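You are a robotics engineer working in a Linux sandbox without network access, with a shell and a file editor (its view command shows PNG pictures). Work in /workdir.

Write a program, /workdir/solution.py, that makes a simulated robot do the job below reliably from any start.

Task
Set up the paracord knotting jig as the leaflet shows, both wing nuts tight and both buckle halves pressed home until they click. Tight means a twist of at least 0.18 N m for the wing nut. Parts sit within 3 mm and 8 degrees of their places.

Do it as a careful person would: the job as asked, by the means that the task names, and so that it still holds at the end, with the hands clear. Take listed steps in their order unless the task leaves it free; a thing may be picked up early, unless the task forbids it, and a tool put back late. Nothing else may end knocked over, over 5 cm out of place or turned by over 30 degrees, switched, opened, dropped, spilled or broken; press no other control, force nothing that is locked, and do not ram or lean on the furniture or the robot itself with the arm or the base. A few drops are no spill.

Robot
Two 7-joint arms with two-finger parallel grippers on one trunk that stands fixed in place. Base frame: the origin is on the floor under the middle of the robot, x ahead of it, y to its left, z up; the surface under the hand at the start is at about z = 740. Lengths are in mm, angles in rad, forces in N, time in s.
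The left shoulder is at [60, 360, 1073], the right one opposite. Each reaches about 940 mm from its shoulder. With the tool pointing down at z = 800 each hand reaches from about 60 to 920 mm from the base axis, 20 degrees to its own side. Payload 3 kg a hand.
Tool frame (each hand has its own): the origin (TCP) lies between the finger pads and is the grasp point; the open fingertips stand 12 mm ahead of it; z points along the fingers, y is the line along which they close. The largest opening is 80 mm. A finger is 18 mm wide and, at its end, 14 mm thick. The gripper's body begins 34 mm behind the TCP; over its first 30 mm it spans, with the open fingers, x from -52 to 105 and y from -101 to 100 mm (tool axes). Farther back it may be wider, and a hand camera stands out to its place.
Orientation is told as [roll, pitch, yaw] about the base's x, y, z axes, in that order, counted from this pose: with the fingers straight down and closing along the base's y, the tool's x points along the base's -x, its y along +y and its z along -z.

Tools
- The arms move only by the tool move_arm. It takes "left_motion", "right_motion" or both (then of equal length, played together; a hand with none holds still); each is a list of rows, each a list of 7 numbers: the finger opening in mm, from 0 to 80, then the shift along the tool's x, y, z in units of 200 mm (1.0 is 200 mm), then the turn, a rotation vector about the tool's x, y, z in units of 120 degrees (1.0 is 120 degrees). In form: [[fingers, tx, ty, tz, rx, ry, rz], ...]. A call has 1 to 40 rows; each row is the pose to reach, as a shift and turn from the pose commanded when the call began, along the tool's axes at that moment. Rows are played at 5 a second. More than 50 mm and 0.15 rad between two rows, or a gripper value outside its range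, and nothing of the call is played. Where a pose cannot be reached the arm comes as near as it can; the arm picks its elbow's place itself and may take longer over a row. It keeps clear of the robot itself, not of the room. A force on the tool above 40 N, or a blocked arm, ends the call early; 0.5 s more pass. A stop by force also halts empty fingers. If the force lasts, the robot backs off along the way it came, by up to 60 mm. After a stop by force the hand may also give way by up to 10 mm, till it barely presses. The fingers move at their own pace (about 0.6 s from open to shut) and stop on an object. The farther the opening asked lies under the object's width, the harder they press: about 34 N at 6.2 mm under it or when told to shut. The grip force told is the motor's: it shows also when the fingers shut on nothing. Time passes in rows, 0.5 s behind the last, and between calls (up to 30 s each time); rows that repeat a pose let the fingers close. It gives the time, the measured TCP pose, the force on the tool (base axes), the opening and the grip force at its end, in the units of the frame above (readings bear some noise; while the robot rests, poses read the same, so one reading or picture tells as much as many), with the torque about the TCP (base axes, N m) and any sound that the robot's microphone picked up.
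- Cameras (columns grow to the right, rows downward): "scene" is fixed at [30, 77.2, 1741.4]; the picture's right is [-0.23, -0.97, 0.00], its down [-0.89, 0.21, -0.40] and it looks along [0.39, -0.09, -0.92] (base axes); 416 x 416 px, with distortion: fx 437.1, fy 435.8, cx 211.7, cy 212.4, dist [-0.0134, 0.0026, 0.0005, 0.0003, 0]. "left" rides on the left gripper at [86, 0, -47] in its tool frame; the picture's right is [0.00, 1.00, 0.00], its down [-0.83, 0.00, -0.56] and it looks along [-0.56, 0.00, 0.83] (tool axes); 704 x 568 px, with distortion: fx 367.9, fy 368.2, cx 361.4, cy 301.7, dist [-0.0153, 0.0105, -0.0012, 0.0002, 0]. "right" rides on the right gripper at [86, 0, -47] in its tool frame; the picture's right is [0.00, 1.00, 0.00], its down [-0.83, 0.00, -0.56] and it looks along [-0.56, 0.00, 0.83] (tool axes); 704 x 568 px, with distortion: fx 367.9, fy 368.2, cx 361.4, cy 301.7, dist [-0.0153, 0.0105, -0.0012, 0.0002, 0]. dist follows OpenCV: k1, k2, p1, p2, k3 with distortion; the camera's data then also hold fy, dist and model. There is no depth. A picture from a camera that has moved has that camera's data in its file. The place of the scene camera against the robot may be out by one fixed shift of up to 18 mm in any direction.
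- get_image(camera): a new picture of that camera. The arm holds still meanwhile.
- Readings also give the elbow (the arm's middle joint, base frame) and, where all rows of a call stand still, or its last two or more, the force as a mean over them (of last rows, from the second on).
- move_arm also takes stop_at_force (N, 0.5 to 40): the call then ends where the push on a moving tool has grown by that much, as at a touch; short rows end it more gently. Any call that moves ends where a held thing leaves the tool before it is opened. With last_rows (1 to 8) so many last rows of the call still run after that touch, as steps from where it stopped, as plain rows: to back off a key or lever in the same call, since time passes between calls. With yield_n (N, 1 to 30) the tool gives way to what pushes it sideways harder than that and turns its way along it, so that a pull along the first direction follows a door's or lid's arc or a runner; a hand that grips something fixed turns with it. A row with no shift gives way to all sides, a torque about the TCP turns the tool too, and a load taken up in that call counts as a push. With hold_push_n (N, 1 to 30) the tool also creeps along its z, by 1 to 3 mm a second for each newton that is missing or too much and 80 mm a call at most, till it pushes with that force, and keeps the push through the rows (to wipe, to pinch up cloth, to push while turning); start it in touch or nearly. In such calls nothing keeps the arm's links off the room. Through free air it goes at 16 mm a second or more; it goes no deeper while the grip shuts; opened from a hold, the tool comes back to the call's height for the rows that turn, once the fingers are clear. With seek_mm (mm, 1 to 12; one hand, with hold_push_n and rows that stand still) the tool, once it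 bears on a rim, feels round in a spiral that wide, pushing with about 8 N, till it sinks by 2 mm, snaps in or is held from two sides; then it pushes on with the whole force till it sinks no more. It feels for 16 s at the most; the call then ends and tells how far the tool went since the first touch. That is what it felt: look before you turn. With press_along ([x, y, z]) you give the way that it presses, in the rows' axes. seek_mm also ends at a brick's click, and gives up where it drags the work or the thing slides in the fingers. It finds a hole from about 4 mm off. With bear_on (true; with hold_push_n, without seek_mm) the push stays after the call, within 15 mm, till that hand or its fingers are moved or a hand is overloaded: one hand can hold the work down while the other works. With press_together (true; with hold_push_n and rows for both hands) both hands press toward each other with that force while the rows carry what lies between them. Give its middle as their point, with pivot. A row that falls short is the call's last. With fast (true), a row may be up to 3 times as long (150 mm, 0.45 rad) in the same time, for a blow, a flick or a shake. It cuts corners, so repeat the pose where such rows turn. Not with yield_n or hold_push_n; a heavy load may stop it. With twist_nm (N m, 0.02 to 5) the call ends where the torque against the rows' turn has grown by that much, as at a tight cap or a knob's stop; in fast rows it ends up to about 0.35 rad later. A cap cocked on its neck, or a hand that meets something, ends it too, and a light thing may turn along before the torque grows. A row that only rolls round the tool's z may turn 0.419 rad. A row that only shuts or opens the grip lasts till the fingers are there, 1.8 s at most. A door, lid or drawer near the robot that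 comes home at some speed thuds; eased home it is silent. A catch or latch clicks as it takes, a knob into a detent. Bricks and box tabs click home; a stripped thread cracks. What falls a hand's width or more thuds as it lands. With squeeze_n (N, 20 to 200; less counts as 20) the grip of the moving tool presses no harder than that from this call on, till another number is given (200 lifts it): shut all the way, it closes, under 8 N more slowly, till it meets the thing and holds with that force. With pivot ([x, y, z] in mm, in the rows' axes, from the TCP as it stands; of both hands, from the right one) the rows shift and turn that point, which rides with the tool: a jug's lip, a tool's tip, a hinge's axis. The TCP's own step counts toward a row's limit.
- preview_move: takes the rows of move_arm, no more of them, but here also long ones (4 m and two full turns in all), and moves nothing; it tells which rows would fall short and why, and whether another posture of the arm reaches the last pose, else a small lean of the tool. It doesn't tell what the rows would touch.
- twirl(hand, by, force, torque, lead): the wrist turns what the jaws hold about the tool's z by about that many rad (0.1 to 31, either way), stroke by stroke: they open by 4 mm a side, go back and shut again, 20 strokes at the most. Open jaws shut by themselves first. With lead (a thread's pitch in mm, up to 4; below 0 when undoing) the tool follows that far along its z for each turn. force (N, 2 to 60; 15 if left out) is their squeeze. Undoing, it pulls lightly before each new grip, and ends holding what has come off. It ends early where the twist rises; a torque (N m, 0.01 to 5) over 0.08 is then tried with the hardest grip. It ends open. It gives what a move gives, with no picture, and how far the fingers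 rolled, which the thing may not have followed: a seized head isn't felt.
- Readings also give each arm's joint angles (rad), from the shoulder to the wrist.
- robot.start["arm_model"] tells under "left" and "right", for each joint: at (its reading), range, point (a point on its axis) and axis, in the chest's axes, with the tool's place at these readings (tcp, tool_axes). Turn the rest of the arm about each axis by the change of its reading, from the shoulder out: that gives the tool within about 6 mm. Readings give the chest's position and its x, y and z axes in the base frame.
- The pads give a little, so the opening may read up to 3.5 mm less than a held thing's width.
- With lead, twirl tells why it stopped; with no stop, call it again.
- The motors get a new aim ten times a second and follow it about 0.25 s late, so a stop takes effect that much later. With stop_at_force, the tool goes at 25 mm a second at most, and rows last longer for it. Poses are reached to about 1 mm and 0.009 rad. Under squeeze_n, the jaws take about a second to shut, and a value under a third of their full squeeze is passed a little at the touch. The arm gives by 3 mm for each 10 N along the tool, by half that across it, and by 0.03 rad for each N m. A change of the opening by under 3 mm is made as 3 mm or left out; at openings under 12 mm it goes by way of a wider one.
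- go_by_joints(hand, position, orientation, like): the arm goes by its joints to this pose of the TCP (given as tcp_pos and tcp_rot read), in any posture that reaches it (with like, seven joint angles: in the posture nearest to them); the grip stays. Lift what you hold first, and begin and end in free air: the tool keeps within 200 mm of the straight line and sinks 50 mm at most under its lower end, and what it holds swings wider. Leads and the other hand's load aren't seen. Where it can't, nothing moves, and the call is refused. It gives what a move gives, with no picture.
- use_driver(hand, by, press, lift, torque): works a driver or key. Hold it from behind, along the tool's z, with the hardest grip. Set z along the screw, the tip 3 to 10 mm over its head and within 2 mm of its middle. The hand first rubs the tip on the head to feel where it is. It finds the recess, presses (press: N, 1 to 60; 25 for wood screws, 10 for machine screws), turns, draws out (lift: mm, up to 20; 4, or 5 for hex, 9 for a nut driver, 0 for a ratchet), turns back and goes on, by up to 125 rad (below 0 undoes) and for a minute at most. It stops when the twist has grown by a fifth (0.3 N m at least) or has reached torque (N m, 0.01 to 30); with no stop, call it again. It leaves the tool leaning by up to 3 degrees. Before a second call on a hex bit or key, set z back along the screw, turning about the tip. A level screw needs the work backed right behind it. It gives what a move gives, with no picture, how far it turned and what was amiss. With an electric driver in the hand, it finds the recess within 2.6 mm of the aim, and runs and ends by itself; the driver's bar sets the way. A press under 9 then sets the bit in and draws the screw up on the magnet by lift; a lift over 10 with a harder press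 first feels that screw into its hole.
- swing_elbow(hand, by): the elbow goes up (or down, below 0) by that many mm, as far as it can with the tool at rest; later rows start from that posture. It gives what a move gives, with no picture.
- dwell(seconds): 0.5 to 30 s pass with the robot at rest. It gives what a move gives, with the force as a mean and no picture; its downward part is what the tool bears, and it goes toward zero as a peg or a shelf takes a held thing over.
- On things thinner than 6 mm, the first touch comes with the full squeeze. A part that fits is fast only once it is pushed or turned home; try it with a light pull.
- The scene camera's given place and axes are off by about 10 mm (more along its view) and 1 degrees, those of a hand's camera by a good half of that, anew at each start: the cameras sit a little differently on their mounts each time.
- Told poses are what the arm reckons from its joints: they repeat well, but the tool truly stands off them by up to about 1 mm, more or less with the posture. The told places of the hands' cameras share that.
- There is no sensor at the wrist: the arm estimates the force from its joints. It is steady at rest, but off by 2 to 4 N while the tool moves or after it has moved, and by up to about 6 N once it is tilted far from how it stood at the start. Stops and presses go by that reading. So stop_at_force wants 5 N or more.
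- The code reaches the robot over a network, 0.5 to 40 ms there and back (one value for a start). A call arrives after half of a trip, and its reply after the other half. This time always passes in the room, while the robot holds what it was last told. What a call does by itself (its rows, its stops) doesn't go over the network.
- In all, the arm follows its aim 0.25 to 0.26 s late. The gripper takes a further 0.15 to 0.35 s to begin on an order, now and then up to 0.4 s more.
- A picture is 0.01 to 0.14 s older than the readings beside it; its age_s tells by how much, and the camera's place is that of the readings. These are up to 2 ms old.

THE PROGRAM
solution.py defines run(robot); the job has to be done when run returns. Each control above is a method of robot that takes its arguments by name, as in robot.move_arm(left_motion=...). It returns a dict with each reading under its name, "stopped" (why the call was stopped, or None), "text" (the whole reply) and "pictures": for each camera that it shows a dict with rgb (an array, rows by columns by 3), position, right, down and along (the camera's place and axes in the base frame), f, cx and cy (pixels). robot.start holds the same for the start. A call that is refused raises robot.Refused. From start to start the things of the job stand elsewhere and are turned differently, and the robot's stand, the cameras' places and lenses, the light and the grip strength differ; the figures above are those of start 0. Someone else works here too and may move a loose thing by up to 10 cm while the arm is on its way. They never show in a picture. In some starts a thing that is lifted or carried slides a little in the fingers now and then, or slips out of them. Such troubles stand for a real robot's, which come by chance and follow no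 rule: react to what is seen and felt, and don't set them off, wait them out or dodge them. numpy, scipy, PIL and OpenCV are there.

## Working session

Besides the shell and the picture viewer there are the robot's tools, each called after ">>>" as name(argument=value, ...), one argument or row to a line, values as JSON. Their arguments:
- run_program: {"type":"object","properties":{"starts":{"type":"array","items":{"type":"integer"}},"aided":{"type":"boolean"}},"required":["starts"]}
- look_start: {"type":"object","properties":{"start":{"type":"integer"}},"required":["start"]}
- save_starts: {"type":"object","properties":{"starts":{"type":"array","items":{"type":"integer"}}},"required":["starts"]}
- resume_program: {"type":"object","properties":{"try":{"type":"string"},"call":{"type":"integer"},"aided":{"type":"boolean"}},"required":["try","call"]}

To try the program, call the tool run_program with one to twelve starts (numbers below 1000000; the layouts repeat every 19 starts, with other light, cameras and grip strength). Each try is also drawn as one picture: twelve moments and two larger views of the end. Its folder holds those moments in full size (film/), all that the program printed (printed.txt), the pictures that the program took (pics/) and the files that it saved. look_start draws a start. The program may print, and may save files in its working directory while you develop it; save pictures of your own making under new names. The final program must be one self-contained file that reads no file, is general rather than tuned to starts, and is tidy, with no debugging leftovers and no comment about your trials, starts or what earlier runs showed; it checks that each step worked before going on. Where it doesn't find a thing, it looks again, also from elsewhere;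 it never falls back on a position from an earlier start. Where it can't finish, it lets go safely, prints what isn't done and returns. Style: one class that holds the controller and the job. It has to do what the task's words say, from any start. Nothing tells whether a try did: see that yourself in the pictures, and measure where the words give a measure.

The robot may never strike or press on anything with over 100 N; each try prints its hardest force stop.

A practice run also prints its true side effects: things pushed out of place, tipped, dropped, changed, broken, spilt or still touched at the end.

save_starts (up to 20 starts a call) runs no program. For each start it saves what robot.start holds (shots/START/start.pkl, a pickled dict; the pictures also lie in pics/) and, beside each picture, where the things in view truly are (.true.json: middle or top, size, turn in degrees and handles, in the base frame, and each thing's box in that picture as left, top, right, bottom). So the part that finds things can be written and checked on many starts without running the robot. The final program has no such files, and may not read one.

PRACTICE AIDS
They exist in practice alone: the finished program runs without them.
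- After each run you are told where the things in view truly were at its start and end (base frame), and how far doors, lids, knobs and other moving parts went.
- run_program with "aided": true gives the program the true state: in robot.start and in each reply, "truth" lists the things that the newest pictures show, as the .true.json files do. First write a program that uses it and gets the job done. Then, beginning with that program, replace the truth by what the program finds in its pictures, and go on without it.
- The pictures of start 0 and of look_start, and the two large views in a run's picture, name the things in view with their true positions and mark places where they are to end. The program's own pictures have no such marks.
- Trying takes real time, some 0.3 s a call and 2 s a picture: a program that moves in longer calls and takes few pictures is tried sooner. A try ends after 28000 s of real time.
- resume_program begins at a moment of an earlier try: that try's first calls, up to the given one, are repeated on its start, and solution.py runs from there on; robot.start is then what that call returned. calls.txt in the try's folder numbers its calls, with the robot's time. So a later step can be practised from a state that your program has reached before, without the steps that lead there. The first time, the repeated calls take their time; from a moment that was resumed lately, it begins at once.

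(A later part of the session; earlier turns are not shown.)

```bash
cd /workdir && sed -n 1641,2049p solution.py
```

```text
    def plan_fetch(self, step):
        """What to pick up next for this step, and where to put it down if it cannot be fitted from that grip."""
        parts = [part for part in self.loose if part.kind is step.kind]
        if not parts:
            raise RuntimeError(f"the {step.kind.name} was not found")
        on_board = [part for part in parts
                    if covers(BOARD, self.scene.board, apply(part.pose, part.way.core), 0).any()]
        fittings, parts = self.fittings(step, *on_board[:1]), on_board[:1] or parts
        for part in [] if fittings else self.loose:  # a loose part may keep the hand from the place
            if not fittings and self.fittings(step, part):
                if part.kind is not step.kind:
                    return self.plan_removal(part)
                fittings, parts = self.fittings(step, part), [part]
        if not fittings:
            raise RuntimeError(f"the place of the {step.kind.name} cannot be reached")
        plan = min((self.plan_pick(part, fittings, self.obstacles(part)) for part in parts), key=lambda p: p.cost)
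        detour = fittings[0].cost + (12 if step.kind.name == "wing nut" else 6)
        if plan.cost > detour + 2:
            carry = min((self.plan_carry(part, self.obstacles(part)) for part in parts), key=lambda p: p.cost)
            plan = carry if carry.cost + detour < plan.cost else plan
        if plan.cost == np.inf:
            return self.plan_clearing(parts)
        if plan.fitting is None:
            plan.put = self.plan_put(plan, fittings, self.obstacles(plan.part))
        return plan

    # ------------------------------------------------------------ handling

    def pick(self, plan):
        """Take the part, after a last look at it. Tells False if it is not where it was."""
        hand, part, grip = plan.hand, plan.part, plan.grip
        self.park(self.other(hand))
        hand.opening = min(hand.opening, plan.opening)
        self.travel(hand, above(part.pose @ plan.turn @ grip.pose, HOVER))
        if not self.confirm(hand, self.look(hand, plan.opening), part):
            return False
        target = part.pose @ plan.turn @ grip.pose
        self.settle(hand, above(target, 30))
        if self.play(hand, self.rows(hand, [target], 25), stop_at_force=9):
            if self.tool(hand)[2, 3] > target[2, 3] + 3:
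                raise self.mishap(hand, target, f"the fingers met something on the way to the {part.kind.name}")
            self.rise(hand, 0.3)
        self.loose = other_than(self.loose, part)
        self.take(hand, part, part.pose @ plan.turn, grip)
        self.move(hand, above(target, 22), speed=40)
        self.move(hand, above(target, HOVER - 10), speed=100)
        if not self.holds(hand) and self.pinches(hand):
            self.lower(hand, target)
        self.check_load(hand)
        return True

    def take(self, hand, part, T, grip):
        """Shut the fingers on the part at this pose."""
        slip = (inverse(self.tool(hand)) @ T @ grip.pose)[:3, 3] * (1, 0, 1)
        for spare in (6, 2.7, -0.6) * part.way.rolled:  # a quick grip would flip it over
            self.grip(hand, grip.width + spare)
        width = np.clip(self.grip(hand, grip.narrowest - 9), grip.narrowest, grip.width + 1.5)
        hand.held = Record(kind=part.kind, way=part.way, pose=moved(inverse(grip.pose), slip), width=width, grip=grip)
        if not self.holds(hand):
            raise self.mishap(hand, hand.aim, f"the {hand.name} hand missed the {part.kind.name}")

    def put_down(self, put):
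        hand = put.hand
        target = put.pose @ inverse(hand.held.pose)
        self.travel(hand, moved(target, Z * 45))
        self.check_load(hand)
        self.settle(hand, moved(target, Z * (SLIDE + 5)))
        tips = box(both(9), both(put.opening / 2 + 14), [12.4])
        ends = apply(put.part.way.pose @ inverse(put.part.pose) @ target, tips)
        self.lower(hand, moved(target, Z * max(0.5, 1 - ends[:, 2].min())))
        self.release(hand, put.opening)
        self.loose.append(put.part)
        self.rise(hand, 60)

    def hand_over(self, taker, grip):
        """Pass a part that was taken lying to the other hand, which takes it by its head."""
        giver = self.other(taker)
        part = giver.held
        self.travel(giver, tool_pose((max(self.scene.board[0, 3] - 130, 410), 0, 940), taker.side * np.pi / 2, 0.87))
        self.check_load(giver)
        self.gauge_load(giver, self.look(giver))
        T = min((self.tool(giver) @ part.pose @ turn for turn in turns(np.pi)),
                key=lambda T: strain(taker.side, T @ grip.pose))
        taker.opening = grip.width + 12
        giving = [(hand_shape(round(part.width)), self.tool(giver))]
        if gaps(hand_shape(round(taker.opening)), T @ grip.pose, giving).min() < -2.5:
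            raise RuntimeError(f"the {part.kind.name} has slid too far to be handed over")
        self.travel(taker, T @ grip.pose @ pose(-Z * 70))
        self.settle(taker, T @ grip.pose @ pose(-Z * 25))
        self.move(taker, T @ grip.pose, speed=25, stop_at_force=9)
        self.take(taker, Record(kind=part.kind, way=part.kind.standing), T, grip)
        self.release(giver, part.width + 14)
        self.move(giver, giver.aim @ pose(-Z * 80), speed=100)
        self.park(giver)
        self.check_load(taker)

    def check_load(self, hand):
        if not self.holds(hand):
            raise RuntimeError(f"the {hand.held.kind.name} does not sit in the {hand.name} hand")

    def release(self, hand, opening):
        self.grip(hand, opening)
        hand.held = None

    def lower(self, hand, target, speed=15):
        """Let the tool down to the target, or until it meets something."""
        return self.play(hand, self.rows(hand, [target], speed), stop_at_force=7)

    def press(self, hand, force, rows, **options):
        """Press straight down with this force."""
        down = hand.aim[:3, :3].T @ -Z
        self.play(hand, [hand.aim] * rows, hold_push_n=force, press_along=down.tolist(), **options)

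    def line_up(self, hand, step, turn):
        """Bring the held part right over its place. Gives the tool's pose for the part in place."""
        target = self.scene.board @ self.goal(step) @ turn @ inverse(hand.held.pose)
        self.travel(hand, moved(target, Z * (step.entry + SLIDE + 5)))
        self.check_load(hand)
        view = self.look(hand)
        self.gauge_load(hand, view)
        target = self.gauge_base(view, step) @ step.place @ turn @ inverse(hand.held.pose)
        room = gaps(hand_shape(round(hand.held.width)), target, self.obstacles()).min()
        if room < -1 or min(leeway(hand.side, target)[:2]) < -5:
            raise RuntimeError(f"the {step.kind.name} sits too badly in the fingers")
        return target

    def enter(self, hand, step, target):
        """Let the part gently into the mouth of its place, and on down.

        One that would tip if it were pressed on a rim is tried a little aside instead."""
        for aside in PROBES[:None if step.kind.name in TIPPY else 1]:
            aim = moved(target, self.scene.board[:3, :2] @ aside)
            self.settle(hand, moved(aim, Z * (step.entry + 3)), 0.5)
            stopped = self.lower(hand, moved(aim, Z * max(step.entry - 5, -3)), 7)
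            if not stopped:
                return self.lower(hand, moved(aim, -Z * 3))

    def insert(self, hand, step, turn):
        """Put the held part in its place."""
        for _ in range(3):
            target = self.line_up(hand, step, turn)
            self.enter(hand, step, target)
            short = self.tool(hand)[2, 3] - target[2, 3]
            for rows, options in ((9, {}), (3, {"seek_mm": 2.5}), (3, {"seek_mm": 3.5})):
                if short > step.rest:
                    self.press(hand, 9, rows, **options)
                    short = self.tool(hand)[2, 3] - target[2, 3]
            self.check_load(hand)
            if short <= step.rest:
                return
            self.rise(hand, max(step.entry + 15 - short, 5), speed=40)
        raise RuntimeError(f"the {step.kind.name} does not go into its place")

    def twist(self, hand, start, angle, **options):
        """Turn the nut on to this angle from the start of the stroke. Tells whether it got tight."""
        end = start @ pose(Z * angle / (2 * np.pi) * PITCH, Z * angle)
        while self.play(hand, self.rows(hand, [end], 50), twist_nm=TIGHT, **options):
            firm = self.play(hand, [hand.aim @ pose(turn=Z * 0.03 * i) for i in range(1, 16)], twist_nm=TIGHT)
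            if firm or attitude(hand.side, hand.aim)[1] < attitude(hand.side, end)[1]:
                return firm
        return False

    def take_nut(self, hand, start):
        """Shut the fingers on the hub of a nut on its stud, which turns its wings into line. Tells if they hold it."""
        width = UPRIGHT_GRIPS["wing nut"][0]
        for angle in (0, np.pi / 2):
            self.move(hand, start @ pose(turn=Z * angle), rest=1)
            self.settle(hand, hand.aim)
            if abs(self.grip(hand, width - 9) - width) < 3.5:
                return True
            self.grip(hand, width + WING_ROOM)
        return False

    def screw_down(self, nut, fitting):
        """Run the nut down its stud by half turns till it is tight."""
        hand, step = fitting.hand, nut.step
        for stroke in range(24):
            if stroke % 4 == 0:
                board = self.gauge_base(self.look(hand, fitting.opening), step)
                start = board @ step.place @ fitting.turn @ fitting.grip.pose
            if not self.take_nut(hand, start):
                break
            engage = stroke == 12 or stroke == 0 and self.failures  # its thread may not have caught yet
            tight = self.twist(hand, start, np.pi, **{"hold_push_n": 4} if engage else {})
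            self.grip(hand, fitting.opening)
            if tight:
                turned = inverse(self.scene.board) @ hand.aim @ inverse(fitting.grip.pose)
                nut.pose = step.place @ flat(0, 0, 0, yaw_of(turned))
                return
        self.fitted = other_than(self.fitted, nut)
        raise RuntimeError("the wing nut does not get tight")

    def click_home(self, hand):
        """Press a buckle half onto its mate till it clicks, and take the load off again."""
        for force in (18, 30):
            if not self.clicked:
                self.press(hand, force, 6)
        self.press(hand, 2, 6)
        if not self.clicked:
            raise RuntimeError(f"the {hand.held.kind.name} does not click")

    # ------------------------------------------------------------ the job

    def fetch(self, step):
        """Get a part for this step into a hand, upright. Gives the way to fit it."""
        for _ in range(8):
            plan = self.plan_fetch(step)
            if not self.pick(plan):
                continue
            if plan.fitting is None:
                self.put_down(plan.put)
                continue
            if not plan.part.way.upright:
                self.hand_over(plan.fitting.hand, plan.fitting.grip)
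            return plan.fitting
        raise RuntimeError(f"no {step.kind.name} could be taken")

    def put_in(self, step):
        """Fetch a part and put it in its place; a nut gets its first half turn. Gives the way it was held."""
        fitting = self.fetch(step)
        hand, self.clicked = fitting.hand, False
        self.insert(hand, step, fitting.turn)
        if "buckle" in step.kind.name:
            self.click_home(hand)
        hand.held = None
        self.fitted.append(Record(kind=step.kind, pose=self.goal(step) @ fitting.turn, step=step, done=False))
        if step.kind.name == "wing nut":
            self.twist(hand, hand.aim, np.pi, hold_push_n=4)
        self.grip(hand, fitting.opening)
        return fitting

    def go_back_to(self, part):
        """Bring an open hand to a part that is in its place. Gives the way to hold it."""
        fittings = self.fittings(part.step, part)
        if not fittings:
            raise RuntimeError(f"the {part.kind.name} cannot be reached in its place")
        fitting = fittings[0]
        self.park(self.other(fitting.hand))
        fitting.hand.opening = fitting.opening
        self.travel(fitting.hand, moved(fitting.pose @ fitting.grip.pose, Z * 45))
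        self.gauge_board(self.look(fitting.hand))
        self.settle(fitting.hand, self.scene.board @ self.goal(part.step) @ fitting.turn @ fitting.grip.pose)
        return fitting

    def do_step(self, step):
        """Do one step of the leaflet, or what is left of it, and look whether the part sits in its place."""
        fitting = self.go_back_to(self.part_at(step)) if self.part_at(step) else self.put_in(step)
        hand, part = fitting.hand, self.part_at(step)
        if step.kind.name == "wing nut":
            self.screw_down(part, fitting)
        part.done = True
        self.rise(hand, 55)
        self.check_places([self.look(hand)], [part])

    def doubtful(self, views, parts, least):
        """The fitted parts that these views should show in their places, but do not."""
        scores = [[] for _ in parts]
        for view in views:
            self.gauge_board(view)
            view.board = self.scene.board
            for part, found in zip(parts, scores):
                found += self.shows(view, part)
        return [part for part, found in zip(parts, scores) if max(found, default=1) < least]

    def check_places(self, views, parts):
        """Strike off a part that shows in its place neither in these views nor in two closer ones."""
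        for part in self.doubtful(views, [part for part in parts if part.kind.name not in FELT_HOME], 0.4):
            place = apply(self.scene.board @ part.pose, part.kind.standing.core.mean(0))
            hand = self.hands[int(place[1] < 0)]
            self.park(self.other(hand))
            if self.doubtful([self.look_at(hand, place, 200, 0, lean) for lean in (0, -0.4)], [part], 0.3):
                self.fitted = other_than(self.fitted, part)
                self.lose(part.kind, self.scene.board @ part.pose)
                raise RuntimeError(f"the {part.kind.name} is not in its place")

    def inspect(self):
        """Look at the whole jig from both ends. Tells whether all is well; a fid that leans is to be put in again."""
        views = []
        for hand in self.hands:
            self.park(self.other(hand))
            views += [self.look_at(hand, self.scene.board[:3, 3] + (0, hand.side * aside, 30), 230, 0, lean)
                      for aside, lean in ((150, 0), (60, -0.4))]
        self.check_places(views, self.fitted)
        fid = self.part_at(STEPS[-1])
        _, fit = self.gauge_fitted(views, fid)
        if norm(turn_of(inverse(fid.pose) @ fit)) < 0.06 or self.straightened == 3:
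            return True
        self.straightened += 1
        self.fitted = other_than(self.fitted, fid)
        self.loose.append(Record(kind=fid.kind, way=fid.kind.rests[0], pose=self.scene.board @ fit))
        return False

    def draw_back(self, hand, target):
        """Move gently toward the target, as far as that goes."""
        with suppress(RuntimeError):
            self.play(hand, self.rows(hand, [target], 40), stop_at_force=12)

    def free_hands(self):
        """Draw both hands back from what they touch, and set down what they hold."""
        for hand in sorted(self.hands, key=self.holds):
            hand.aim, width = self.tool(hand), self.read(hand, "gripper_width")
            if hand.held:
                self.lose(hand.held.kind, hand.aim @ hand.held.pose)
            if self.holds(hand) or self.pinches(hand) and hand.aim[2, 3] > TABLE + 60 and not self.other(hand).held:
                hand.held.width = width
                self.draw_back(hand, moved(hand.aim, Z * 50))
            else:
                self.release(hand, max(width + 4, hand.held.width + 6) if hand.held else hand.opening)
                if hand.aim[2, 3] < TABLE + 250:
                    self.draw_back(hand, hand.aim @ pose(-Z * 50))
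        for hand in sorted(self.hands, key=self.holds):
            if self.holds(hand):
                part, grip = changed(hand.held, pose=hand.aim @ hand.held.pose), hand.held.grip
                plan = Record(hand=hand, part=part, grip=grip, opening=grip.width + 10, tilt=0.0)
                self.put_down(self.plan_put(plan, [], self.obstacles()))
            hand.held = None
            self.park(hand)

    def trapped(self, kind):
        """The places behind the board where a part of this kind was seen; after a long search, where it may hide."""
        board, lost = self.scene.board, self.missing(kind) > 0
        places = [part.pose[:3, 3] for part in self.loose if part.kind is kind]
        places += [place for other, place in self.scene.last_seen if other is kind and lost]
        gap = board @ pose(Y * np.sign(board[0, 1]) * (BOARD_HALF[1] + 25))
        places = [place for place in places if inside(gap, (215, 28), place)]
        return places + [gap[:3, 3]] * (lost and self.failures > 3)

    def widen_gap(self, place):
        """Hook the fingers behind the board, between its middle and this place, and draw it away from the leaflet."""
        board, back = self.scene.board, np.sign(self.scene.board[0, 1])
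        along = np.clip(apply(inverse(board), place)[0] / 3, -60, 60)
        hooks = [board @ flat(along + x, back * (BOARD_HALF[1] + 9 + gap), -7, back * np.pi / 2)
                 for x in (0, 30, -30, 60, -60) for gap in (3, 6)]
        grips = [make_grip(tool_pose(Z * lowest_grip(lean), 0, lean), 50, lean) for lean in (0, 0.18, 0.35)]
        plan = min((self.hold(hand, grip, hooks, self.obstacles(), [10]) for hand in self.hands for grip in grips),
                   key=lambda option: option.cost)
        if plan.cost == np.inf:
            raise RuntimeError("the fingers do not fit behind the board")
        hand = plan.hand
        self.park(self.other(hand))
        self.travel(hand, moved(plan.pose @ plan.grip.pose, Z * HOVER))
        self.gauge_board(self.look(hand, plan.opening))
        hook = self.scene.board @ inverse(board) @ plan.pose @ plan.grip.pose
        self.settle(hand, moved(hook, Z * 15))
        self.move(hand, hook, speed=15, stop_at_force=7)
        self.widened = True
        self.play(hand, self.rows(hand, [moved(hook, -X * 35)], 20), stop_at_force=20)
        self.move(hand, moved(hand.aim, X * 6), moved(hand.aim, X * 6 + Z * HOVER), speed=60)
        self.scene.board = moved(self.scene.board, -X * 28)
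        self.gauge_board(self.look(hand))

    def recover(self):
        """Empty the hands and look for all the loose parts again, each time from other places."""
        self.free_hands()
        places = [place for step in self.open_steps()[:1] for place in self.trapped(step.kind)]
        if places and self.failures > 1 and not self.widened:
            with suppress(RuntimeError):
                self.widen_gap(places[0])
            self.free_hands()
        views = []
        for hand in self.hands:
            self.park(self.other(hand))
            views += self.survey_side(hand)
            self.gauge_board(views[-1])
        self.take_stock(views)

    def withdraw(self):
        """Leave the hands empty and clear. Where that fails, a load is set down right under the hand."""
        try:
            self.free_hands()
        except Exception as trouble:
            print(f"Trouble: {trouble}")
            for hand in self.hands:
                with suppress(RuntimeError, self.robot.Refused):
                    if self.pinches(hand):
                        self.lower(hand, moved(hand.aim, Z * (TABLE + 13 - hand.aim[2, 3])))
                        self.release(hand, hand.held.width + 10)
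                    self.rise(hand, max(900 - hand.aim[2, 3], 0), speed=40)

    def open_steps(self):
        return [step for step in STEPS if not (self.part_at(step) and self.part_at(step).done)]

    def run(self):
        inspected = False
        for _ in range(5 * len(STEPS)):
            try:
                if self.scene.mat is None:
                    self.get_bearings()
                elif self.failures:
                    self.recover()
                if self.open_steps():
                    self.do_step(self.open_steps()[0])
                else:
                    inspected = self.inspect()
                self.failures = 0
            except Exception as trouble:
                print(f"Trouble: {trouble}")
                self.failures += 1
            if inspected or self.failures == 8:
                break
        if self.scene.leaflet is not None:
            self.withdraw()
        for name in dict.fromkeys(step.kind.name for step in self.open_steps()):
            print(f"Not done: {name}")
        print("The jig is set up." if inspected else "The job is not finished.")


def run(robot):
    JigSetter(robot).run()
```

```bash
cd /workdir && cp solution.py /tmp/final_v1.py
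```

```text
(no output)
```

>>> run_program(
  starts=[20001,20002,20003,20004,20005,20006,20007,20008,20009,20010,20011,20012],
)

```text
start 20001: the program ran to its end; ended at 1777 s after 989 calls; force stops 0; side effects: none; picture: runs/055_start20001/film.png
truly, at the start (base frame, mm): jig board middle [510.0, -25.0, 772.0], turned -90.0 degrees; red end block middle [333.0, 110.0, 763.0], turned -111.0 degrees; nylon collar middle [636.0, 296.0, 744.0], turned 112.0 degrees; blue end block middle [310.0, -176.0, 764.0], turned -104.0 degrees; nylon collar middle [399.0, 39.0, 744.0], turned 154.0 degrees; rod block middle [313.0, 4.0, 758.0], turned -104.0 degrees; knotting rod middle [510.0, 299.0, 792.0], turned -90.0 degrees; cord peg middle [315.0, 184.0, 760.0], turned -1.0 degrees; knotting rod middle [510.0, 251.0, 792.0], turned -90.0 degrees; cord peg middle [269.0, 257.0, 760.0], turned 83.0 degrees; knotting rod middle [460.0, 299.0, 792.0], turned -90.0 degrees; cord peg middle [407.0, 89.0, 760.0], turned -38.0 degrees; knotting rod middle [460.0, 251.0, 792.0], turned -90.0 degrees; cord peg middle [672.0, 222.0, 760.0], turned -77.0 degrees; core ball middle [269.0, -326.0, 754.0], turned 108.0 degrees; rod spacer middle [386.0, -191.0, 745.0], turned -3.0 degrees
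truly, at the end (base frame, mm): jig board middle [504.0, -35.0, 772.0], turned -89.0 degrees; red end block middle [479.0, 111.0, 783.0], turned -89.0 degrees; nylon collar middle [478.0, 140.0, 790.0], turned 98.0 degrees; blue end block middle [482.0, -80.0, 784.0], turned 91.0 degrees; nylon collar middle [483.0, -108.0, 790.0], turned 81.0 degrees; rod block middle [507.0, -185.0, 764.0], turned -179.0 degrees; knotting rod middle [492.0, -171.0, 809.0], turned -179.0 degrees; cord peg middle [539.0, 71.0, 766.0], turned 125.0 degrees; knotting rod middle [493.0, -200.0, 809.0], turned -59.0 degrees; cord peg middle [540.0, 16.0, 766.0], turned -125.0 degrees; knotting rod middle [521.0, -170.0, 809.0], turned 136.0 degrees; cord peg middle [539.0, 126.0, 766.0], turned -100.0 degrees; knotting rod middle [522.0, -199.0, 809.0], turned -44.0 degrees; cord peg middle [542.0, -39.0, 766.0], turned 14.0 degrees; core ball middle [507.0, -185.0, 795.0], turned 80.0 degrees; rod spacer middle [507.0, -185.0, 849.0], turned 0.0 degrees
Trouble: the right hand missed the wing nut
Trouble: the right hand did not get there: stopped in row 6 (right hand): the held thing left the tool; the commanded pose is now the measured one
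The jig is set up.

start 20002: the program ran to its end; ended at 1395 s after 814 calls; force stops 0; side effects: none; picture: runs/055_start20002/film.png
truly, at the start (base frame, mm): jig board middle [547.0, -5.0, 772.0], turned 88.0 degrees; red end block middle [373.0, 202.0, 763.0], turned -96.0 degrees; nylon collar middle [433.0, 199.0, 744.0], turned 7.0 degrees; blue end block middle [346.0, -100.0, 764.0], turned -91.0 degrees; nylon collar middle [632.0, -241.0, 744.0], turned -73.0 degrees; rod block middle [421.0, 75.0, 758.0], turned -102.0 degrees; knotting rod middle [560.0, 349.0, 792.0], turned -90.0 degrees; cord peg middle [553.0, 232.0, 760.0], turned -176.0 degrees; knotting rod middle [560.0, 301.0, 792.0], turned -90.0 degrees; cord peg middle [741.0, 274.0, 760.0], turned 128.0 degrees; knotting rod middle [510.0, 349.0, 792.0], turned -90.0 degrees; cord peg middle [412.0, 406.0, 760.0], turned -150.0 degrees; knotting rod middle [510.0, 301.0, 792.0], turned -90.0 degrees; cord peg middle [693.0, 290.0, 760.0], turned -5.0 degrees; core ball middle [451.0, -86.0, 754.0], turned 159.0 degrees; rod spacer middle [380.0, -11.0, 745.0], turned -78.0 degrees
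truly, at the end (base frame, mm): jig board middle [547.0, -6.0, 772.0], turned 88.0 degrees; red end block middle [565.0, -154.0, 783.0], turned 88.0 degrees; nylon collar middle [571.0, 66.0, 790.0], turned 80.0 degrees; blue end block middle [570.0, 38.0, 784.0], turned -92.0 degrees; nylon collar middle [564.0, -181.0, 790.0], turned -45.0 degrees; rod block middle [552.0, 144.0, 764.0], turned -92.0 degrees; knotting rod middle [537.0, 159.0, 809.0], turned 177.0 degrees; cord peg middle [506.0, -110.0, 766.0], turned -87.0 degrees; knotting rod middle [537.0, 130.0, 809.0], turned -47.0 degrees; cord peg middle [505.0, -165.0, 766.0], turned -174.0 degrees; knotting rod middle [567.0, 158.0, 809.0], turned -47.0 degrees; cord peg middle [507.0, -55.0, 766.0], turned -150.0 degrees; knotting rod middle [566.0, 129.0, 809.0], turned -47.0 degrees; cord peg middle [509.0, 0.0, 766.0], turned 38.0 degrees; core ball middle [552.0, 144.0, 795.0], turned 114.0 degrees; rod spacer middle [552.0, 144.0, 849.0], turned -2.0 degrees
The jig is set up.

start 20003: the program ran to its end; ended at 1564 s after 877 calls; force stops 0; side effects: none; picture: runs/055_start20003/film.png
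truly, at the start (base frame, mm): jig board middle [496.0, 89.0, 772.0], turned 94.0 degrees; red end block middle [313.0, 169.0, 763.0], turned 64.0 degrees; nylon collar middle [574.0, 509.0, 744.0], turned -80.0 degrees; blue end block middle [338.0, -9.0, 764.0], turned -84.0 degrees; nylon collar middle [339.0, 90.0, 744.0], turned -146.0 degrees; rod block middle [376.0, 266.0, 758.0], turned -101.0 degrees; knotting rod middle [539.0, 449.0, 792.0], turned -90.0 degrees; cord peg middle [335.0, 425.0, 760.0], turned 106.0 degrees; knotting rod middle [540.0, 401.0, 792.0], turned -90.0 degrees; cord peg middle [296.0, 485.0, 760.0], turned 131.0 degrees; knotting rod middle [489.0, 449.0, 792.0], turned -90.0 degrees; cord peg middle [724.0, 413.0, 760.0], turned 81.0 degrees; knotting rod middle [490.0, 401.0, 792.0], turned -90.0 degrees; cord peg middle [374.0, 329.0, 760.0], turned 161.0 degrees; core ball middle [442.0, -218.0, 774.0], turned 17.0 degrees; rod spacer middle [304.0, 347.0, 745.0], turned 157.0 degrees
truly, at the end (base frame, mm): jig board middle [494.0, 87.0, 772.0], turned 93.0 degrees; red end block middle [525.0, -58.0, 783.0], turned 93.0 degrees; nylon collar middle [511.0, 161.0, 790.0], turned 28.0 degrees; blue end block middle [514.0, 133.0, 784.0], turned -87.0 degrees; nylon collar middle [527.0, -87.0, 790.0], turned 138.0 degrees; rod block middle [485.0, 236.0, 764.0], turned -177.0 degrees; knotting rod middle [470.0, 250.0, 809.0], turned -177.0 degrees; cord peg middle [456.0, 89.0, 766.0], turned -56.0 degrees; knotting rod middle [472.0, 221.0, 809.0], turned -42.0 degrees; cord peg middle [459.0, 35.0, 766.0], turned 14.0 degrees; knotting rod middle [501.0, 223.0, 809.0], turned -42.0 degrees; cord peg middle [462.0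, -21.0, 766.0], turned -121.0 degrees; knotting rod middle [499.0, 251.0, 809.0], turned -41.0 degrees; cord peg middle [466.0, -76.0, 766.0], turned 165.0 degrees; core ball middle [485.0, 236.0, 795.0], turned -10.0 degrees; rod spacer middle [486.0, 236.0, 849.0], turned -177.0 degrees
Trouble: the right hand missed the collar
Trouble: the peg cannot be reached
The jig is set up.

start 20004: the program ran to its end; ended at 1706 s after 937 calls; force stops 0; side effects: none; picture: runs/055_start20004/film.png
truly, at the start (base frame, mm): jig board middle [710.0, 25.0, 772.0], turned -90.0 degrees; red end block middle [511.0, 131.0, 763.0], turned 119.0 degrees; nylon collar middle [595.0, -63.0, 744.0], turned -174.0 degrees; blue end block middle [519.0, -91.0, 764.0], turned 104.0 degrees; nylon collar middle [485.0, -223.0, 744.0], turned -72.0 degrees; rod block middle [597.0, 186.0, 758.0], turned -83.0 degrees; knotting rod middle [704.0, 323.0, 792.0], turned -91.0 degrees; cord peg middle [522.0, 30.0, 760.0], turned -81.0 degrees; knotting rod middle [703.0, 275.0, 792.0], turned -91.0 degrees; cord peg middle [824.0, 280.0, 760.0], turned -93.0 degrees; knotting rod middle [654.0, 324.0, 792.0], turned -91.0 degrees; cord peg middle [665.0, 385.0, 760.0], turned 55.0 degrees; knotting rod middle [653.0, 276.0, 792.0], turned -91.0 degrees; cord peg middle [510.0, 383.0, 760.0], turned -59.0 degrees; core ball middle [615.0, -249.0, 774.0], turned 96.0 degrees; rod spacer middle [578.0, 22.0, 745.0], turned -103.0 degrees
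truly, at the end (base frame, mm): jig board middle [710.0, 25.0, 772.0], turned -90.0 degrees; red end block middle [688.0, 172.0, 783.0], turned -90.0 degrees; nylon collar middle [688.0, 199.0, 790.0], turned 129.0 degrees; blue end block middle [689.0, -21.0, 784.0], turned 90.0 degrees; nylon collar middle [689.0, -48.0, 790.0], turned -87.0 degrees; rod block middle [711.0, -126.0, 764.0], turned 0.0 degrees; knotting rod middle [725.0, -141.0, 809.0], turned -62.0 degrees; cord peg middle [748.0, 20.0, 766.0], turned -81.0 degrees; knotting rod middle [696.0, -111.0, 809.0], turned -106.0 degrees; cord peg middle [748.0, 184.0, 766.0], turned -78.0 degrees; knotting rod middle [725.0, -112.0, 809.0], turned -78.0 degrees; cord peg middle [748.0, 75.0, 766.0], turned 145.0 degrees; knotting rod middle [696.0, -141.0, 809.0], turned -137.0 degrees; cord peg middle [747.0, 130.0, 766.0], turned -29.0 degrees; core ball middle [711.0, -126.0, 795.0], turned 171.0 degrees; rod spacer middle [711.0, -126.0, 849.0], turned -90.0 degrees
Trouble: the right hand did not get there: stopped in row 5 (right hand): the held thing left the tool; the commanded pose is now the measured one
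Trouble: the fid sits too badly in the fingers
The jig is set up.

start 20005: the program ran to its end; ended at 1489 s after 849 calls; force stops 0; side effects: none; picture: runs/055_start20005/film.png
truly, at the start (base frame, mm): jig board middle [510.0, 25.0, 772.0], turned -90.0 degrees; red end block middle [383.0, 174.0, 763.0], turned 15.0 degrees; nylon collar middle [306.0, 291.0, 744.0], turned 49.0 degrees; blue end block middle [311.0, -212.0, 764.0], turned 74.0 degrees; nylon collar middle [425.0, 88.0, 744.0], turned -20.0 degrees; rod block middle [364.0, 58.0, 758.0], turned -92.0 degrees; knotting rod middle [536.0, 324.0, 792.0], turned -97.0 degrees; cord peg middle [608.0, 344.0, 760.0], turned 58.0 degrees; knotting rod middle [530.0, 277.0, 792.0], turned -97.0 degrees; cord peg middle [333.0, 404.0, 760.0], turned -11.0 degrees; knotting rod middle [486.0, 331.0, 792.0], turned -97.0 degrees; cord peg middle [286.0, 364.0, 760.0], turned -138.0 degrees; knotting rod middle [481.0, 283.0, 792.0], turned -97.0 degrees; cord peg middle [484.0, 399.0, 760.0], turned 14.0 degrees; core ball middle [393.0, -9.0, 754.0], turned -179.0 degrees; rod spacer middle [322.0, -58.0, 745.0], turned -4.0 degrees
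truly, at the end (base frame, mm): jig board middle [511.0, 21.0, 772.0], turned -89.0 degrees; red end block middle [487.0, 167.0, 783.0], turned -89.0 degrees; nylon collar middle [490.0, -52.0, 790.0], turned -86.0 degrees; blue end block middle [490.0, -24.0, 784.0], turned 91.0 degrees; nylon collar middle [486.0, 195.0, 790.0], turned 27.0 degrees; rod block middle [513.0, -129.0, 764.0], turned -179.0 degrees; knotting rod middle [498.0, -115.0, 809.0], turned 174.0 degrees; cord peg middle [549.0, 16.0, 766.0], turned 75.0 degrees; knotting rod middle [499.0, -144.0, 809.0], turned -81.0 degrees; cord peg middle [547.0, 127.0, 766.0], turned -10.0 degrees; knotting rod middle [527.0, -115.0, 809.0], turned 128.0 degrees; cord peg middle [547.0, 181.0, 766.0], turned -138.0 degrees; knotting rod middle [528.0, -143.0, 809.0], turned -50.0 degrees; cord peg middle [548.0, 72.0, 766.0], turned 90.0 degrees; core ball middle [513.0, -129.0, 795.0], turned -103.0 degrees; rod spacer middle [513.0, -129.0, 849.0], turned 2.0 degrees
The jig is set up.

start 20006: the program ran to its end; ended at 1486 s after 827 calls; force stops 0; side effects: none; picture: runs/055_start20006/film.png
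truly, at the start (base frame, mm): jig board middle [510.0, 25.0, 772.0], turned -90.0 degrees; red end block middle [378.0, 197.0, 763.0], turned 15.0 degrees; nylon collar middle [353.0, 137.0, 744.0], turned -21.0 degrees; blue end block middle [314.0, -108.0, 764.0], turned -76.0 degrees; nylon collar middle [293.0, -234.0, 744.0], turned 124.0 degrees; rod block middle [394.0, 65.0, 758.0], turned -174.0 degrees; knotting rod middle [510.0, 349.0, 792.0], turned -90.0 degrees; cord peg middle [368.0, 407.0, 760.0], turned -157.0 degrees; knotting rod middle [510.0, 301.0, 792.0], turned -90.0 degrees; cord peg middle [285.0, 143.0, 760.0], turned 1.0 degrees; knotting rod middle [460.0, 349.0, 792.0], turned -90.0 degrees; cord peg middle [301.0, 392.0, 760.0], turned 27.0 degrees; knotting rod middle [460.0, 301.0, 792.0], turned -90.0 degrees; cord peg middle [571.0, 289.0, 747.0], turned 88.0 degrees; core ball middle [360.0, -203.0, 754.0], turned -20.0 degrees; rod spacer middle [304.0, 60.0, 745.0], turned -165.0 degrees
truly, at the end (base frame, mm): jig board middle [512.0, 20.0, 772.0], turned -90.0 degrees; red end block middle [490.0, 167.0, 783.0], turned -90.0 degrees; nylon collar middle [489.0, 196.0, 790.0], turned -21.0 degrees; blue end block middle [490.0, -25.0, 784.0], turned 90.0 degrees; nylon collar middle [490.0, -53.0, 790.0], turned 125.0 degrees; rod block middle [512.0, -130.0, 764.0], turned 90.0 degrees; knotting rod middle [498.0, -115.0, 809.0], turned -180.0 degrees; cord peg middle [550.0, 70.0, 766.0], turned -67.0 degrees; knotting rod middle [497.0, -145.0, 809.0], turned -60.0 degrees; cord peg middle [549.0, 15.0, 766.0], turned -29.0 degrees; knotting rod middle [526.0, -116.0, 809.0], turned 135.0 degrees; cord peg middle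 [549.0, 125.0, 766.0], turned 27.0 degrees; knotting rod middle [526.0, -144.0, 809.0], turned -45.0 degrees; cord peg middle [549.0, 181.0, 766.0], turned -56.0 degrees; core ball middle [512.0, -130.0, 795.0], turned -50.0 degrees; rod spacer middle [511.0, -130.0, 849.0], turned 90.0 degrees
The jig is set up.

start 20007: the program ran to its end; ended at 1665 s after 925 calls; force stops 1, the hardest at 40 N; side effects: none; picture: runs/055_start20007/film.png
truly, at the start (base frame, mm): jig board middle [560.0, -25.0, 772.0], turned -90.0 degrees; red end block middle [354.0, 149.0, 763.0], turned 40.0 degrees; nylon collar middle [442.0, 92.0, 744.0], turned 72.0 degrees; blue end block middle [413.0, -186.0, 764.0], turned 4.0 degrees; nylon collar middle [332.0, 57.0, 744.0], turned 97.0 degrees; rod block middle [450.0, 14.0, 758.0], turned -136.0 degrees; knotting rod middle [585.0, 307.0, 792.0], turned -85.0 degrees; cord peg middle [365.0, 291.0, 760.0], turned 89.0 degrees; knotting rod middle [589.0, 259.0, 792.0], turned -85.0 degrees; cord peg middle [565.0, 360.0, 760.0], turned -7.0 degrees; knotting rod middle [535.0, 303.0, 792.0], turned -85.0 degrees; cord peg middle [449.0, 190.0, 760.0], turned -49.0 degrees; knotting rod middle [539.0, 255.0, 792.0], turned -85.0 degrees; cord peg middle [345.0, -116.0, 760.0], turned 5.0 degrees; core ball middle [352.0, -338.0, 754.0], turned -83.0 degrees; rod spacer middle [403.0, -102.0, 745.0], turned 164.0 degrees
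truly, at the end (base frame, mm): jig board middle [557.0, -24.0, 772.0], turned -90.0 degrees; red end block middle [535.0, 123.0, 783.0], turned -90.0 degrees; nylon collar middle [537.0, -97.0, 790.0], turned 28.0 degrees; blue end block middle [536.0, -69.0, 784.0], turned 90.0 degrees; nylon collar middle [535.0, 151.0, 790.0], turned 52.0 degrees; rod block middle [558.0, -174.0, 764.0], turned -90.0 degrees; knotting rod middle [574.0, -189.0, 809.0], turned -172.0 degrees; cord peg middle [595.0, 82.0, 766.0], turned 89.0 degrees; knotting rod middle [573.0, -159.0, 809.0], turned -53.0 degrees; cord peg middle [596.0, -28.0, 766.0], turned 83.0 degrees; knotting rod middle [544.0, -189.0, 809.0], turned 142.0 degrees; cord peg middle [594.0, 136.0, 766.0], turned 26.0 degrees; knotting rod middle [544.0, -159.0, 809.0], turned -39.0 degrees; cord peg middle [596.0, 26.0, 766.0], turned 35.0 degrees; core ball middle [558.0, -174.0, 795.0], turned -97.0 degrees; rod spacer middle [559.0, -174.0, 849.0], turned -180.0 degrees
Trouble: the red block does not sit in the right hand
Trouble: the right hand did not get there: stopped in row 1 (right hand): the held thing left the tool; the commanded pose is now the measured one
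The jig is set up.

start 20008: the program ran to its end; ended at 2563 s after 1384 calls; force stops 2, the hardest at 40 N; side effects: none; picture: runs/055_start20008/film.png
truly, at the start (base frame, mm): jig board middle [522.0, 135.0, 772.0], turned -91.0 degrees; red end block middle [338.0, 253.0, 763.0], turned -109.0 degrees; nylon collar middle [701.0, 462.0, 744.0], turned 14.0 degrees; blue end block middle [335.0, 53.0, 764.0], turned 113.0 degrees; nylon collar middle [557.0, -99.0, 744.0], turned 39.0 degrees; rod block middle [362.0, 154.0, 758.0], turned -167.0 degrees; knotting rod middle [532.0, 434.0, 792.0], turned -90.0 degrees; cord peg middle [288.0, 395.0, 760.0], turned -73.0 degrees; knotting rod middle [532.0, 386.0, 792.0], turned -90.0 degrees; cord peg middle [429.0, 482.0, 760.0], turned 172.0 degrees; knotting rod middle [482.0, 434.0, 792.0], turned -90.0 degrees; cord peg middle [482.0, 483.0, 760.0], turned 24.0 degrees; knotting rod middle [482.0, 386.0, 792.0], turned -90.0 degrees; cord peg middle [430.0, 205.0, 760.0], turned -177.0 degrees; core ball middle [410.0, -61.0, 754.0], turned 58.0 degrees; rod spacer middle [414.0, 38.0, 745.0], turned -103.0 degrees
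truly, at the end (base frame, mm): jig board middle [513.0, 135.0, 772.0], turned -91.0 degrees; red end block middle [493.0, 283.0, 783.0], turned -93.0 degrees; nylon collar middle [495.0, 311.0, 790.0], turned 15.0 degrees; blue end block middle [491.0, 90.0, 784.0], turned 87.0 degrees; nylon collar middle [490.0, 62.0, 790.0], turned -46.0 degrees; rod block middle [511.0, -15.0, 764.0], turned 89.0 degrees; knotting rod middle [496.0, 0.0, 809.0], turned -121.0 degrees; cord peg middle [554.0, 295.0, 766.0], turned -74.0 degrees; knotting rod middle [525.0, -29.0, 809.0], turned -61.0 degrees; cord peg middle [552.0, 185.0, 766.0], turned -98.0 degrees; knotting rod middle [496.0, -29.0, 809.0], turned -76.0 degrees; cord peg middle [551.0, 129.0, 766.0], turned 113.0 degrees; knotting rod middle [526.0, 0.0, 809.0], turned -179.0 degrees; cord peg middle [553.0, 240.0, 766.0], turned -88.0 degrees; core ball middle [511.0, -15.0, 795.0], turned 40.0 degrees; rod spacer middle [510.0, -14.0, 849.0], turned -90.0 degrees
Trouble: the left hand did not get there: stopped in row 7 (left hand): the force on the tool changed by as much as was asked; the commanded pose now lies on the row's line, as far along as the tool got
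Trouble: the right hand missed the collar
Trouble: the left hand did not get there: stopped in row 7 (left hand): the force on the tool changed by as much as was asked; the commanded pose now lies on the row's line, as far along as the tool got
Trouble: the wing nut was not found
Trouble: the left hand missed the wing nut
Trouble: the wing nut does not get tight
Trouble: the board is not where it was
Trouble: the rod was not found
The jig is set up.

start 20009: the program ran to its end; ended at 1436 s after 823 calls; force stops 0; side effects: none; picture: runs/055_start20009/film.png
truly, at the start (base frame, mm): jig board middle [560.0, -25.0, 772.0], turned -90.0 degrees; red end block middle [369.0, 104.0, 763.0], turned -79.0 degrees; nylon collar middle [687.0, 267.0, 744.0], turned 94.0 degrees; blue end block middle [426.0, -219.0, 764.0], turned -123.0 degrees; nylon collar middle [455.0, -126.0, 744.0], turned -155.0 degrees; rod block middle [409.0, 5.0, 758.0], turned -95.0 degrees; knotting rod middle [560.0, 299.0, 792.0], turned -90.0 degrees; cord peg middle [351.0, 194.0, 760.0], turned -122.0 degrees; knotting rod middle [560.0, 251.0, 792.0], turned -90.0 degrees; cord peg middle [478.0, 362.0, 760.0], turned 105.0 degrees; knotting rod middle [510.0, 299.0, 792.0], turned -90.0 degrees; cord peg middle [670.0, 350.0, 760.0], turned -91.0 degrees; knotting rod middle [510.0, 251.0, 792.0], turned -90.0 degrees; cord peg middle [437.0, 93.0, 760.0], turned -46.0 degrees; core ball middle [544.0, -465.0, 754.0], turned 12.0 degrees; rod spacer middle [387.0, -82.0, 745.0], turned 91.0 degrees
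truly, at the end (base frame, mm): jig board middle [560.0, -27.0, 772.0], turned -89.0 degrees; red end block middle [536.0, 119.0, 783.0], turned -89.0 degrees; nylon collar middle [536.0, 147.0, 790.0], turned 125.0 degrees; blue end block middle [539.0, -72.0, 784.0], turned 91.0 degrees; nylon collar middle [540.0, -101.0, 790.0], turned -155.0 degrees; rod block middle [563.0, -178.0, 764.0], turned 1.0 degrees; knotting rod middle [578.0, -193.0, 809.0], turned -179.0 degrees; cord peg middle [598.0, 78.0, 766.0], turned -121.0 degrees; knotting rod middle [578.0, -163.0, 809.0], turned -59.0 degrees; cord peg middle [597.0, 133.0, 766.0], turned -163.0 degrees; knotting rod middle [549.0, -193.0, 809.0], turned 135.0 degrees; cord peg middle [599.0, -32.0, 766.0], turned -91.0 degrees; knotting rod middle [549.0, -164.0, 809.0], turned -44.0 degrees; cord peg middle [598.0, 23.0, 766.0], turned -46.0 degrees; core ball middle [563.0, -178.0, 795.0], turned 43.0 degrees; rod spacer middle [564.0, -178.0, 849.0], turned 91.0 degrees
The jig is set up.

start 20010: the program ran to its end; ended at 1594 s after 916 calls; force stops 0; side effects: none; picture: runs/055_start20010/film.png
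truly, at the start (base frame, mm): jig board middle [610.0, -75.0, 772.0], turned -90.0 degrees; red end block middle [499.0, 47.0, 763.0], turned -69.0 degrees; nylon collar middle [611.0, 292.0, 744.0], turned 169.0 degrees; blue end block middle [404.0, -254.0, 764.0], turned 51.0 degrees; nylon collar middle [378.0, -127.0, 744.0], turned 177.0 degrees; rod block middle [392.0, -34.0, 758.0], turned -68.0 degrees; knotting rod middle [615.0, 232.0, 792.0], turned -86.0 degrees; cord peg middle [467.0, 297.0, 760.0], turned 14.0 degrees; knotting rod middle [619.0, 184.0, 792.0], turned -86.0 degrees; cord peg middle [376.0, 130.0, 760.0], turned -26.0 degrees; knotting rod middle [565.0, 228.0, 792.0], turned -86.0 degrees; cord peg middle [391.0, 295.0, 760.0], turned 113.0 degrees; knotting rod middle [569.0, 180.0, 792.0], turned -86.0 degrees; cord peg middle [464.0, 128.0, 760.0], turned -133.0 degrees; core ball middle [507.0, -218.0, 754.0], turned 131.0 degrees; rod spacer middle [503.0, -96.0, 745.0], turned 112.0 degrees
truly, at the end (base frame, mm): jig board middle [611.0, -78.0, 772.0], turned -89.0 degrees; red end block middle [587.0, 68.0, 783.0], turned -89.0 degrees; nylon collar middle [590.0, -152.0, 790.0], turned -87.0 degrees; blue end block middle [590.0, -124.0, 784.0], turned 91.0 degrees; nylon collar middle [587.0, 96.0, 790.0], turned 132.0 degrees; rod block middle [613.0, -228.0, 764.0], turned 1.0 degrees; knotting rod middle [599.0, -242.0, 809.0], turned -85.0 degrees; cord peg middle [649.0, -82.0, 766.0], turned 14.0 degrees; knotting rod middle [628.0, -242.0, 809.0], turned -85.0 degrees; cord peg middle [648.0, -28.0, 766.0], turned -25.0 degrees; knotting rod middle [599.0, -214.0, 809.0], turned -100.0 degrees; cord peg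 middle [648.0, 27.0, 766.0], turned 114.0 degrees; knotting rod middle [628.0, -213.0, 809.0], turned -130.0 degrees; cord peg middle [647.0, 82.0, 766.0], turned -133.0 degrees; core ball middle [613.0, -228.0, 795.0], turned -154.0 degrees; rod spacer middle [613.0, -228.0, 849.0], turned 1.0 degrees
Trouble: the right hand did not get there: stopped in row 5 (right hand): the held thing left the tool; the commanded pose is now the measured one
Trouble: the right hand did not get there: stopped in row 2 (right hand): the held thing left the tool; the commanded pose is now the measured one
The jig is set up.

start 20011: the program ran to its end; ended at 1709 s after 959 calls; force stops 0; side effects: none; picture: runs/055_start20011/film.png
truly, at the start (base frame, mm): jig board middle [560.0, -25.0, 772.0], turned -90.0 degrees; red end block middle [355.0, 134.0, 763.0], turned 124.0 degrees; nylon collar middle [432.0, 185.0, 744.0], turned -138.0 degrees; blue end block middle [367.0, -153.0, 764.0], turned -141.0 degrees; nylon collar middle [463.0, -1.0, 744.0], turned -158.0 degrees; rod block middle [374.0, -37.0, 758.0], turned 41.0 degrees; knotting rod middle [560.0, 299.0, 792.0], turned -90.0 degrees; cord peg middle [423.0, 100.0, 760.0], turned -120.0 degrees; knotting rod middle [560.0, 251.0, 792.0], turned -90.0 degrees; cord peg middle [607.0, 366.0, 760.0], turned -134.0 degrees; knotting rod middle [510.0, 299.0, 792.0], turned -90.0 degrees; cord peg middle [432.0, 139.0, 760.0], turned -82.0 degrees; knotting rod middle [510.0, 251.0, 792.0], turned -90.0 degrees; cord peg middle [687.0, 336.0, 760.0], turned -160.0 degrees; core ball middle [635.0, -356.0, 754.0], turned -77.0 degrees; rod spacer middle [462.0, -67.0, 745.0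], turned 176.0 degrees
truly, at the end (base frame, mm): jig board middle [561.0, -27.0, 772.0], turned -90.0 degrees; red end block middle [539.0, 120.0, 783.0], turned -90.0 degrees; nylon collar middle [540.0, 148.0, 790.0], turned -108.0 degrees; blue end block middle [540.0, -72.0, 784.0], turned 90.0 degrees; nylon collar middle [540.0, -99.0, 790.0], turned 97.0 degrees; rod block middle [562.0, -177.0, 764.0], turned 90.0 degrees; knotting rod middle [576.0, -191.0, 809.0], turned -180.0 degrees; cord peg middle [599.0, 78.0, 766.0], turned 15.0 degrees; knotting rod middle [577.0, -162.0, 809.0], turned -91.0 degrees; cord peg middle [600.0, 23.0, 766.0], turned -165.0 degrees; knotting rod middle [548.0, -192.0, 809.0], turned 119.0 degrees; cord peg middle [600.0, 133.0, 766.0], turned -82.0 degrees; knotting rod middle [547.0, -163.0, 809.0], turned -44.0 degrees; cord peg middle [600.0, -32.0, 766.0], turned -116.0 degrees; core ball middle [562.0, -177.0, 795.0], turned -92.0 degrees; rod spacer middle [562.0, -177.0, 849.0], turned -180.0 degrees
Trouble: the right hand missed the purple buckle
Trouble: the fingers met something on the way to the fid
Trouble: the fingers met something on the way to the fid
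The jig is set up.

start 20012: the program ran to its end; ended at 1680 s after 988 calls; force stops 0; side effects: none; picture: runs/055_start20012/film.png
truly, at the start (base frame, mm): jig board middle [510.0, 25.0, 772.0], turned -90.0 degrees; red end block middle [298.0, 174.0, 763.0], turned -97.0 degrees; nylon collar middle [358.0, -90.0, 744.0], turned 37.0 degrees; blue end block middle [304.0, -151.0, 764.0], turned -13.0 degrees; nylon collar middle [296.0, -28.0, 744.0], turned 40.0 degrees; rod block middle [395.0, 68.0, 758.0], turned 35.0 degrees; knotting rod middle [510.0, 349.0, 792.0], turned -90.0 degrees; cord peg middle [406.0, 172.0, 760.0], turned 137.0 degrees; knotting rod middle [510.0, 301.0, 792.0], turned -90.0 degrees; cord peg middle [693.0, 357.0, 760.0], turned -148.0 degrees; knotting rod middle [460.0, 349.0, 792.0], turned -90.0 degrees; cord peg middle [293.0, 308.0, 760.0], turned 112.0 degrees; knotting rod middle [460.0, 301.0, 792.0], turned -90.0 degrees; cord peg middle [350.0, 202.0, 760.0], turned -28.0 degrees; core ball middle [453.0, -359.0, 754.0], turned 58.0 degrees; rod spacer middle [307.0, 67.0, 745.0], turned 25.0 degrees
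truly, at the end (base frame, mm): jig board middle [511.0, 26.0, 772.0], turned -90.0 degrees; red end block middle [489.0, 173.0, 783.0], turned -90.0 degrees; nylon collar middle [489.0, 200.0, 790.0], turned 36.0 degrees; blue end block middle [488.0, -19.0, 784.0], turned 90.0 degrees; nylon collar middle [488.0, -47.0, 790.0], turned 13.0 degrees; rod block middle [511.0, -124.0, 764.0], turned 90.0 degrees; knotting rod middle [496.0, -110.0, 809.0], turned 170.0 degrees; cord peg middle [549.0, 20.0, 766.0], turned 122.0 degrees; knotting rod middle [497.0, -139.0, 809.0], turned -60.0 degrees; cord peg middle [549.0, 185.0, 766.0], turned -101.0 degrees; knotting rod middle [525.0, -110.0, 809.0], turned 135.0 degrees; cord peg middle [549.0, 131.0, 766.0], turned 112.0 degrees; knotting rod middle [525.0, -139.0, 809.0], turned -45.0 degrees; cord peg middle [548.0, 76.0, 766.0], turned -28.0 degrees; core ball middle [511.0, -124.0, 795.0], turned -46.0 degrees; rod spacer middle [511.0, -124.0, 849.0], turned 0.0 degrees
Trouble: the left hand missed the collar
Trouble: the left hand did not get there: stopped in row 1 (left hand): the held thing left the tool; the commanded pose is now the measured one
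Trouble: the right hand did not get there: stopped in row 3 (right hand): the force on the tool changed by as much as was asked; the commanded pose now lies on the row's line, as far along as the tool got
The jig is set up.
```

```bash
cd /workdir; ls runs/055_start20008 runs/055_start20008/film; ls runs/055_start20008/pics | wc -l; head -5 runs/055_start20008/calls.txt; grep -n -i "stopped\|heard" runs/055_start20008/calls.txt | head -50
```

```text
runs/055_start20008:
calls.txt
film
film.png
pics
printed.txt
solution.py

runs/055_start20008/film:
00_0s.png
01_48s.png
02_128s.png
03_215s.png
04_353s.png
05_574s.png
06_844s.png
07_1115s.png
08_1376s.png
09_1700s.png
10_2102s.png
11_2563s.png
350
1 1.4 s move_arm
2 2.3 s move_arm
3 2.3 s get_image
4 4.7 s move_arm
5 5.6 s move_arm
```

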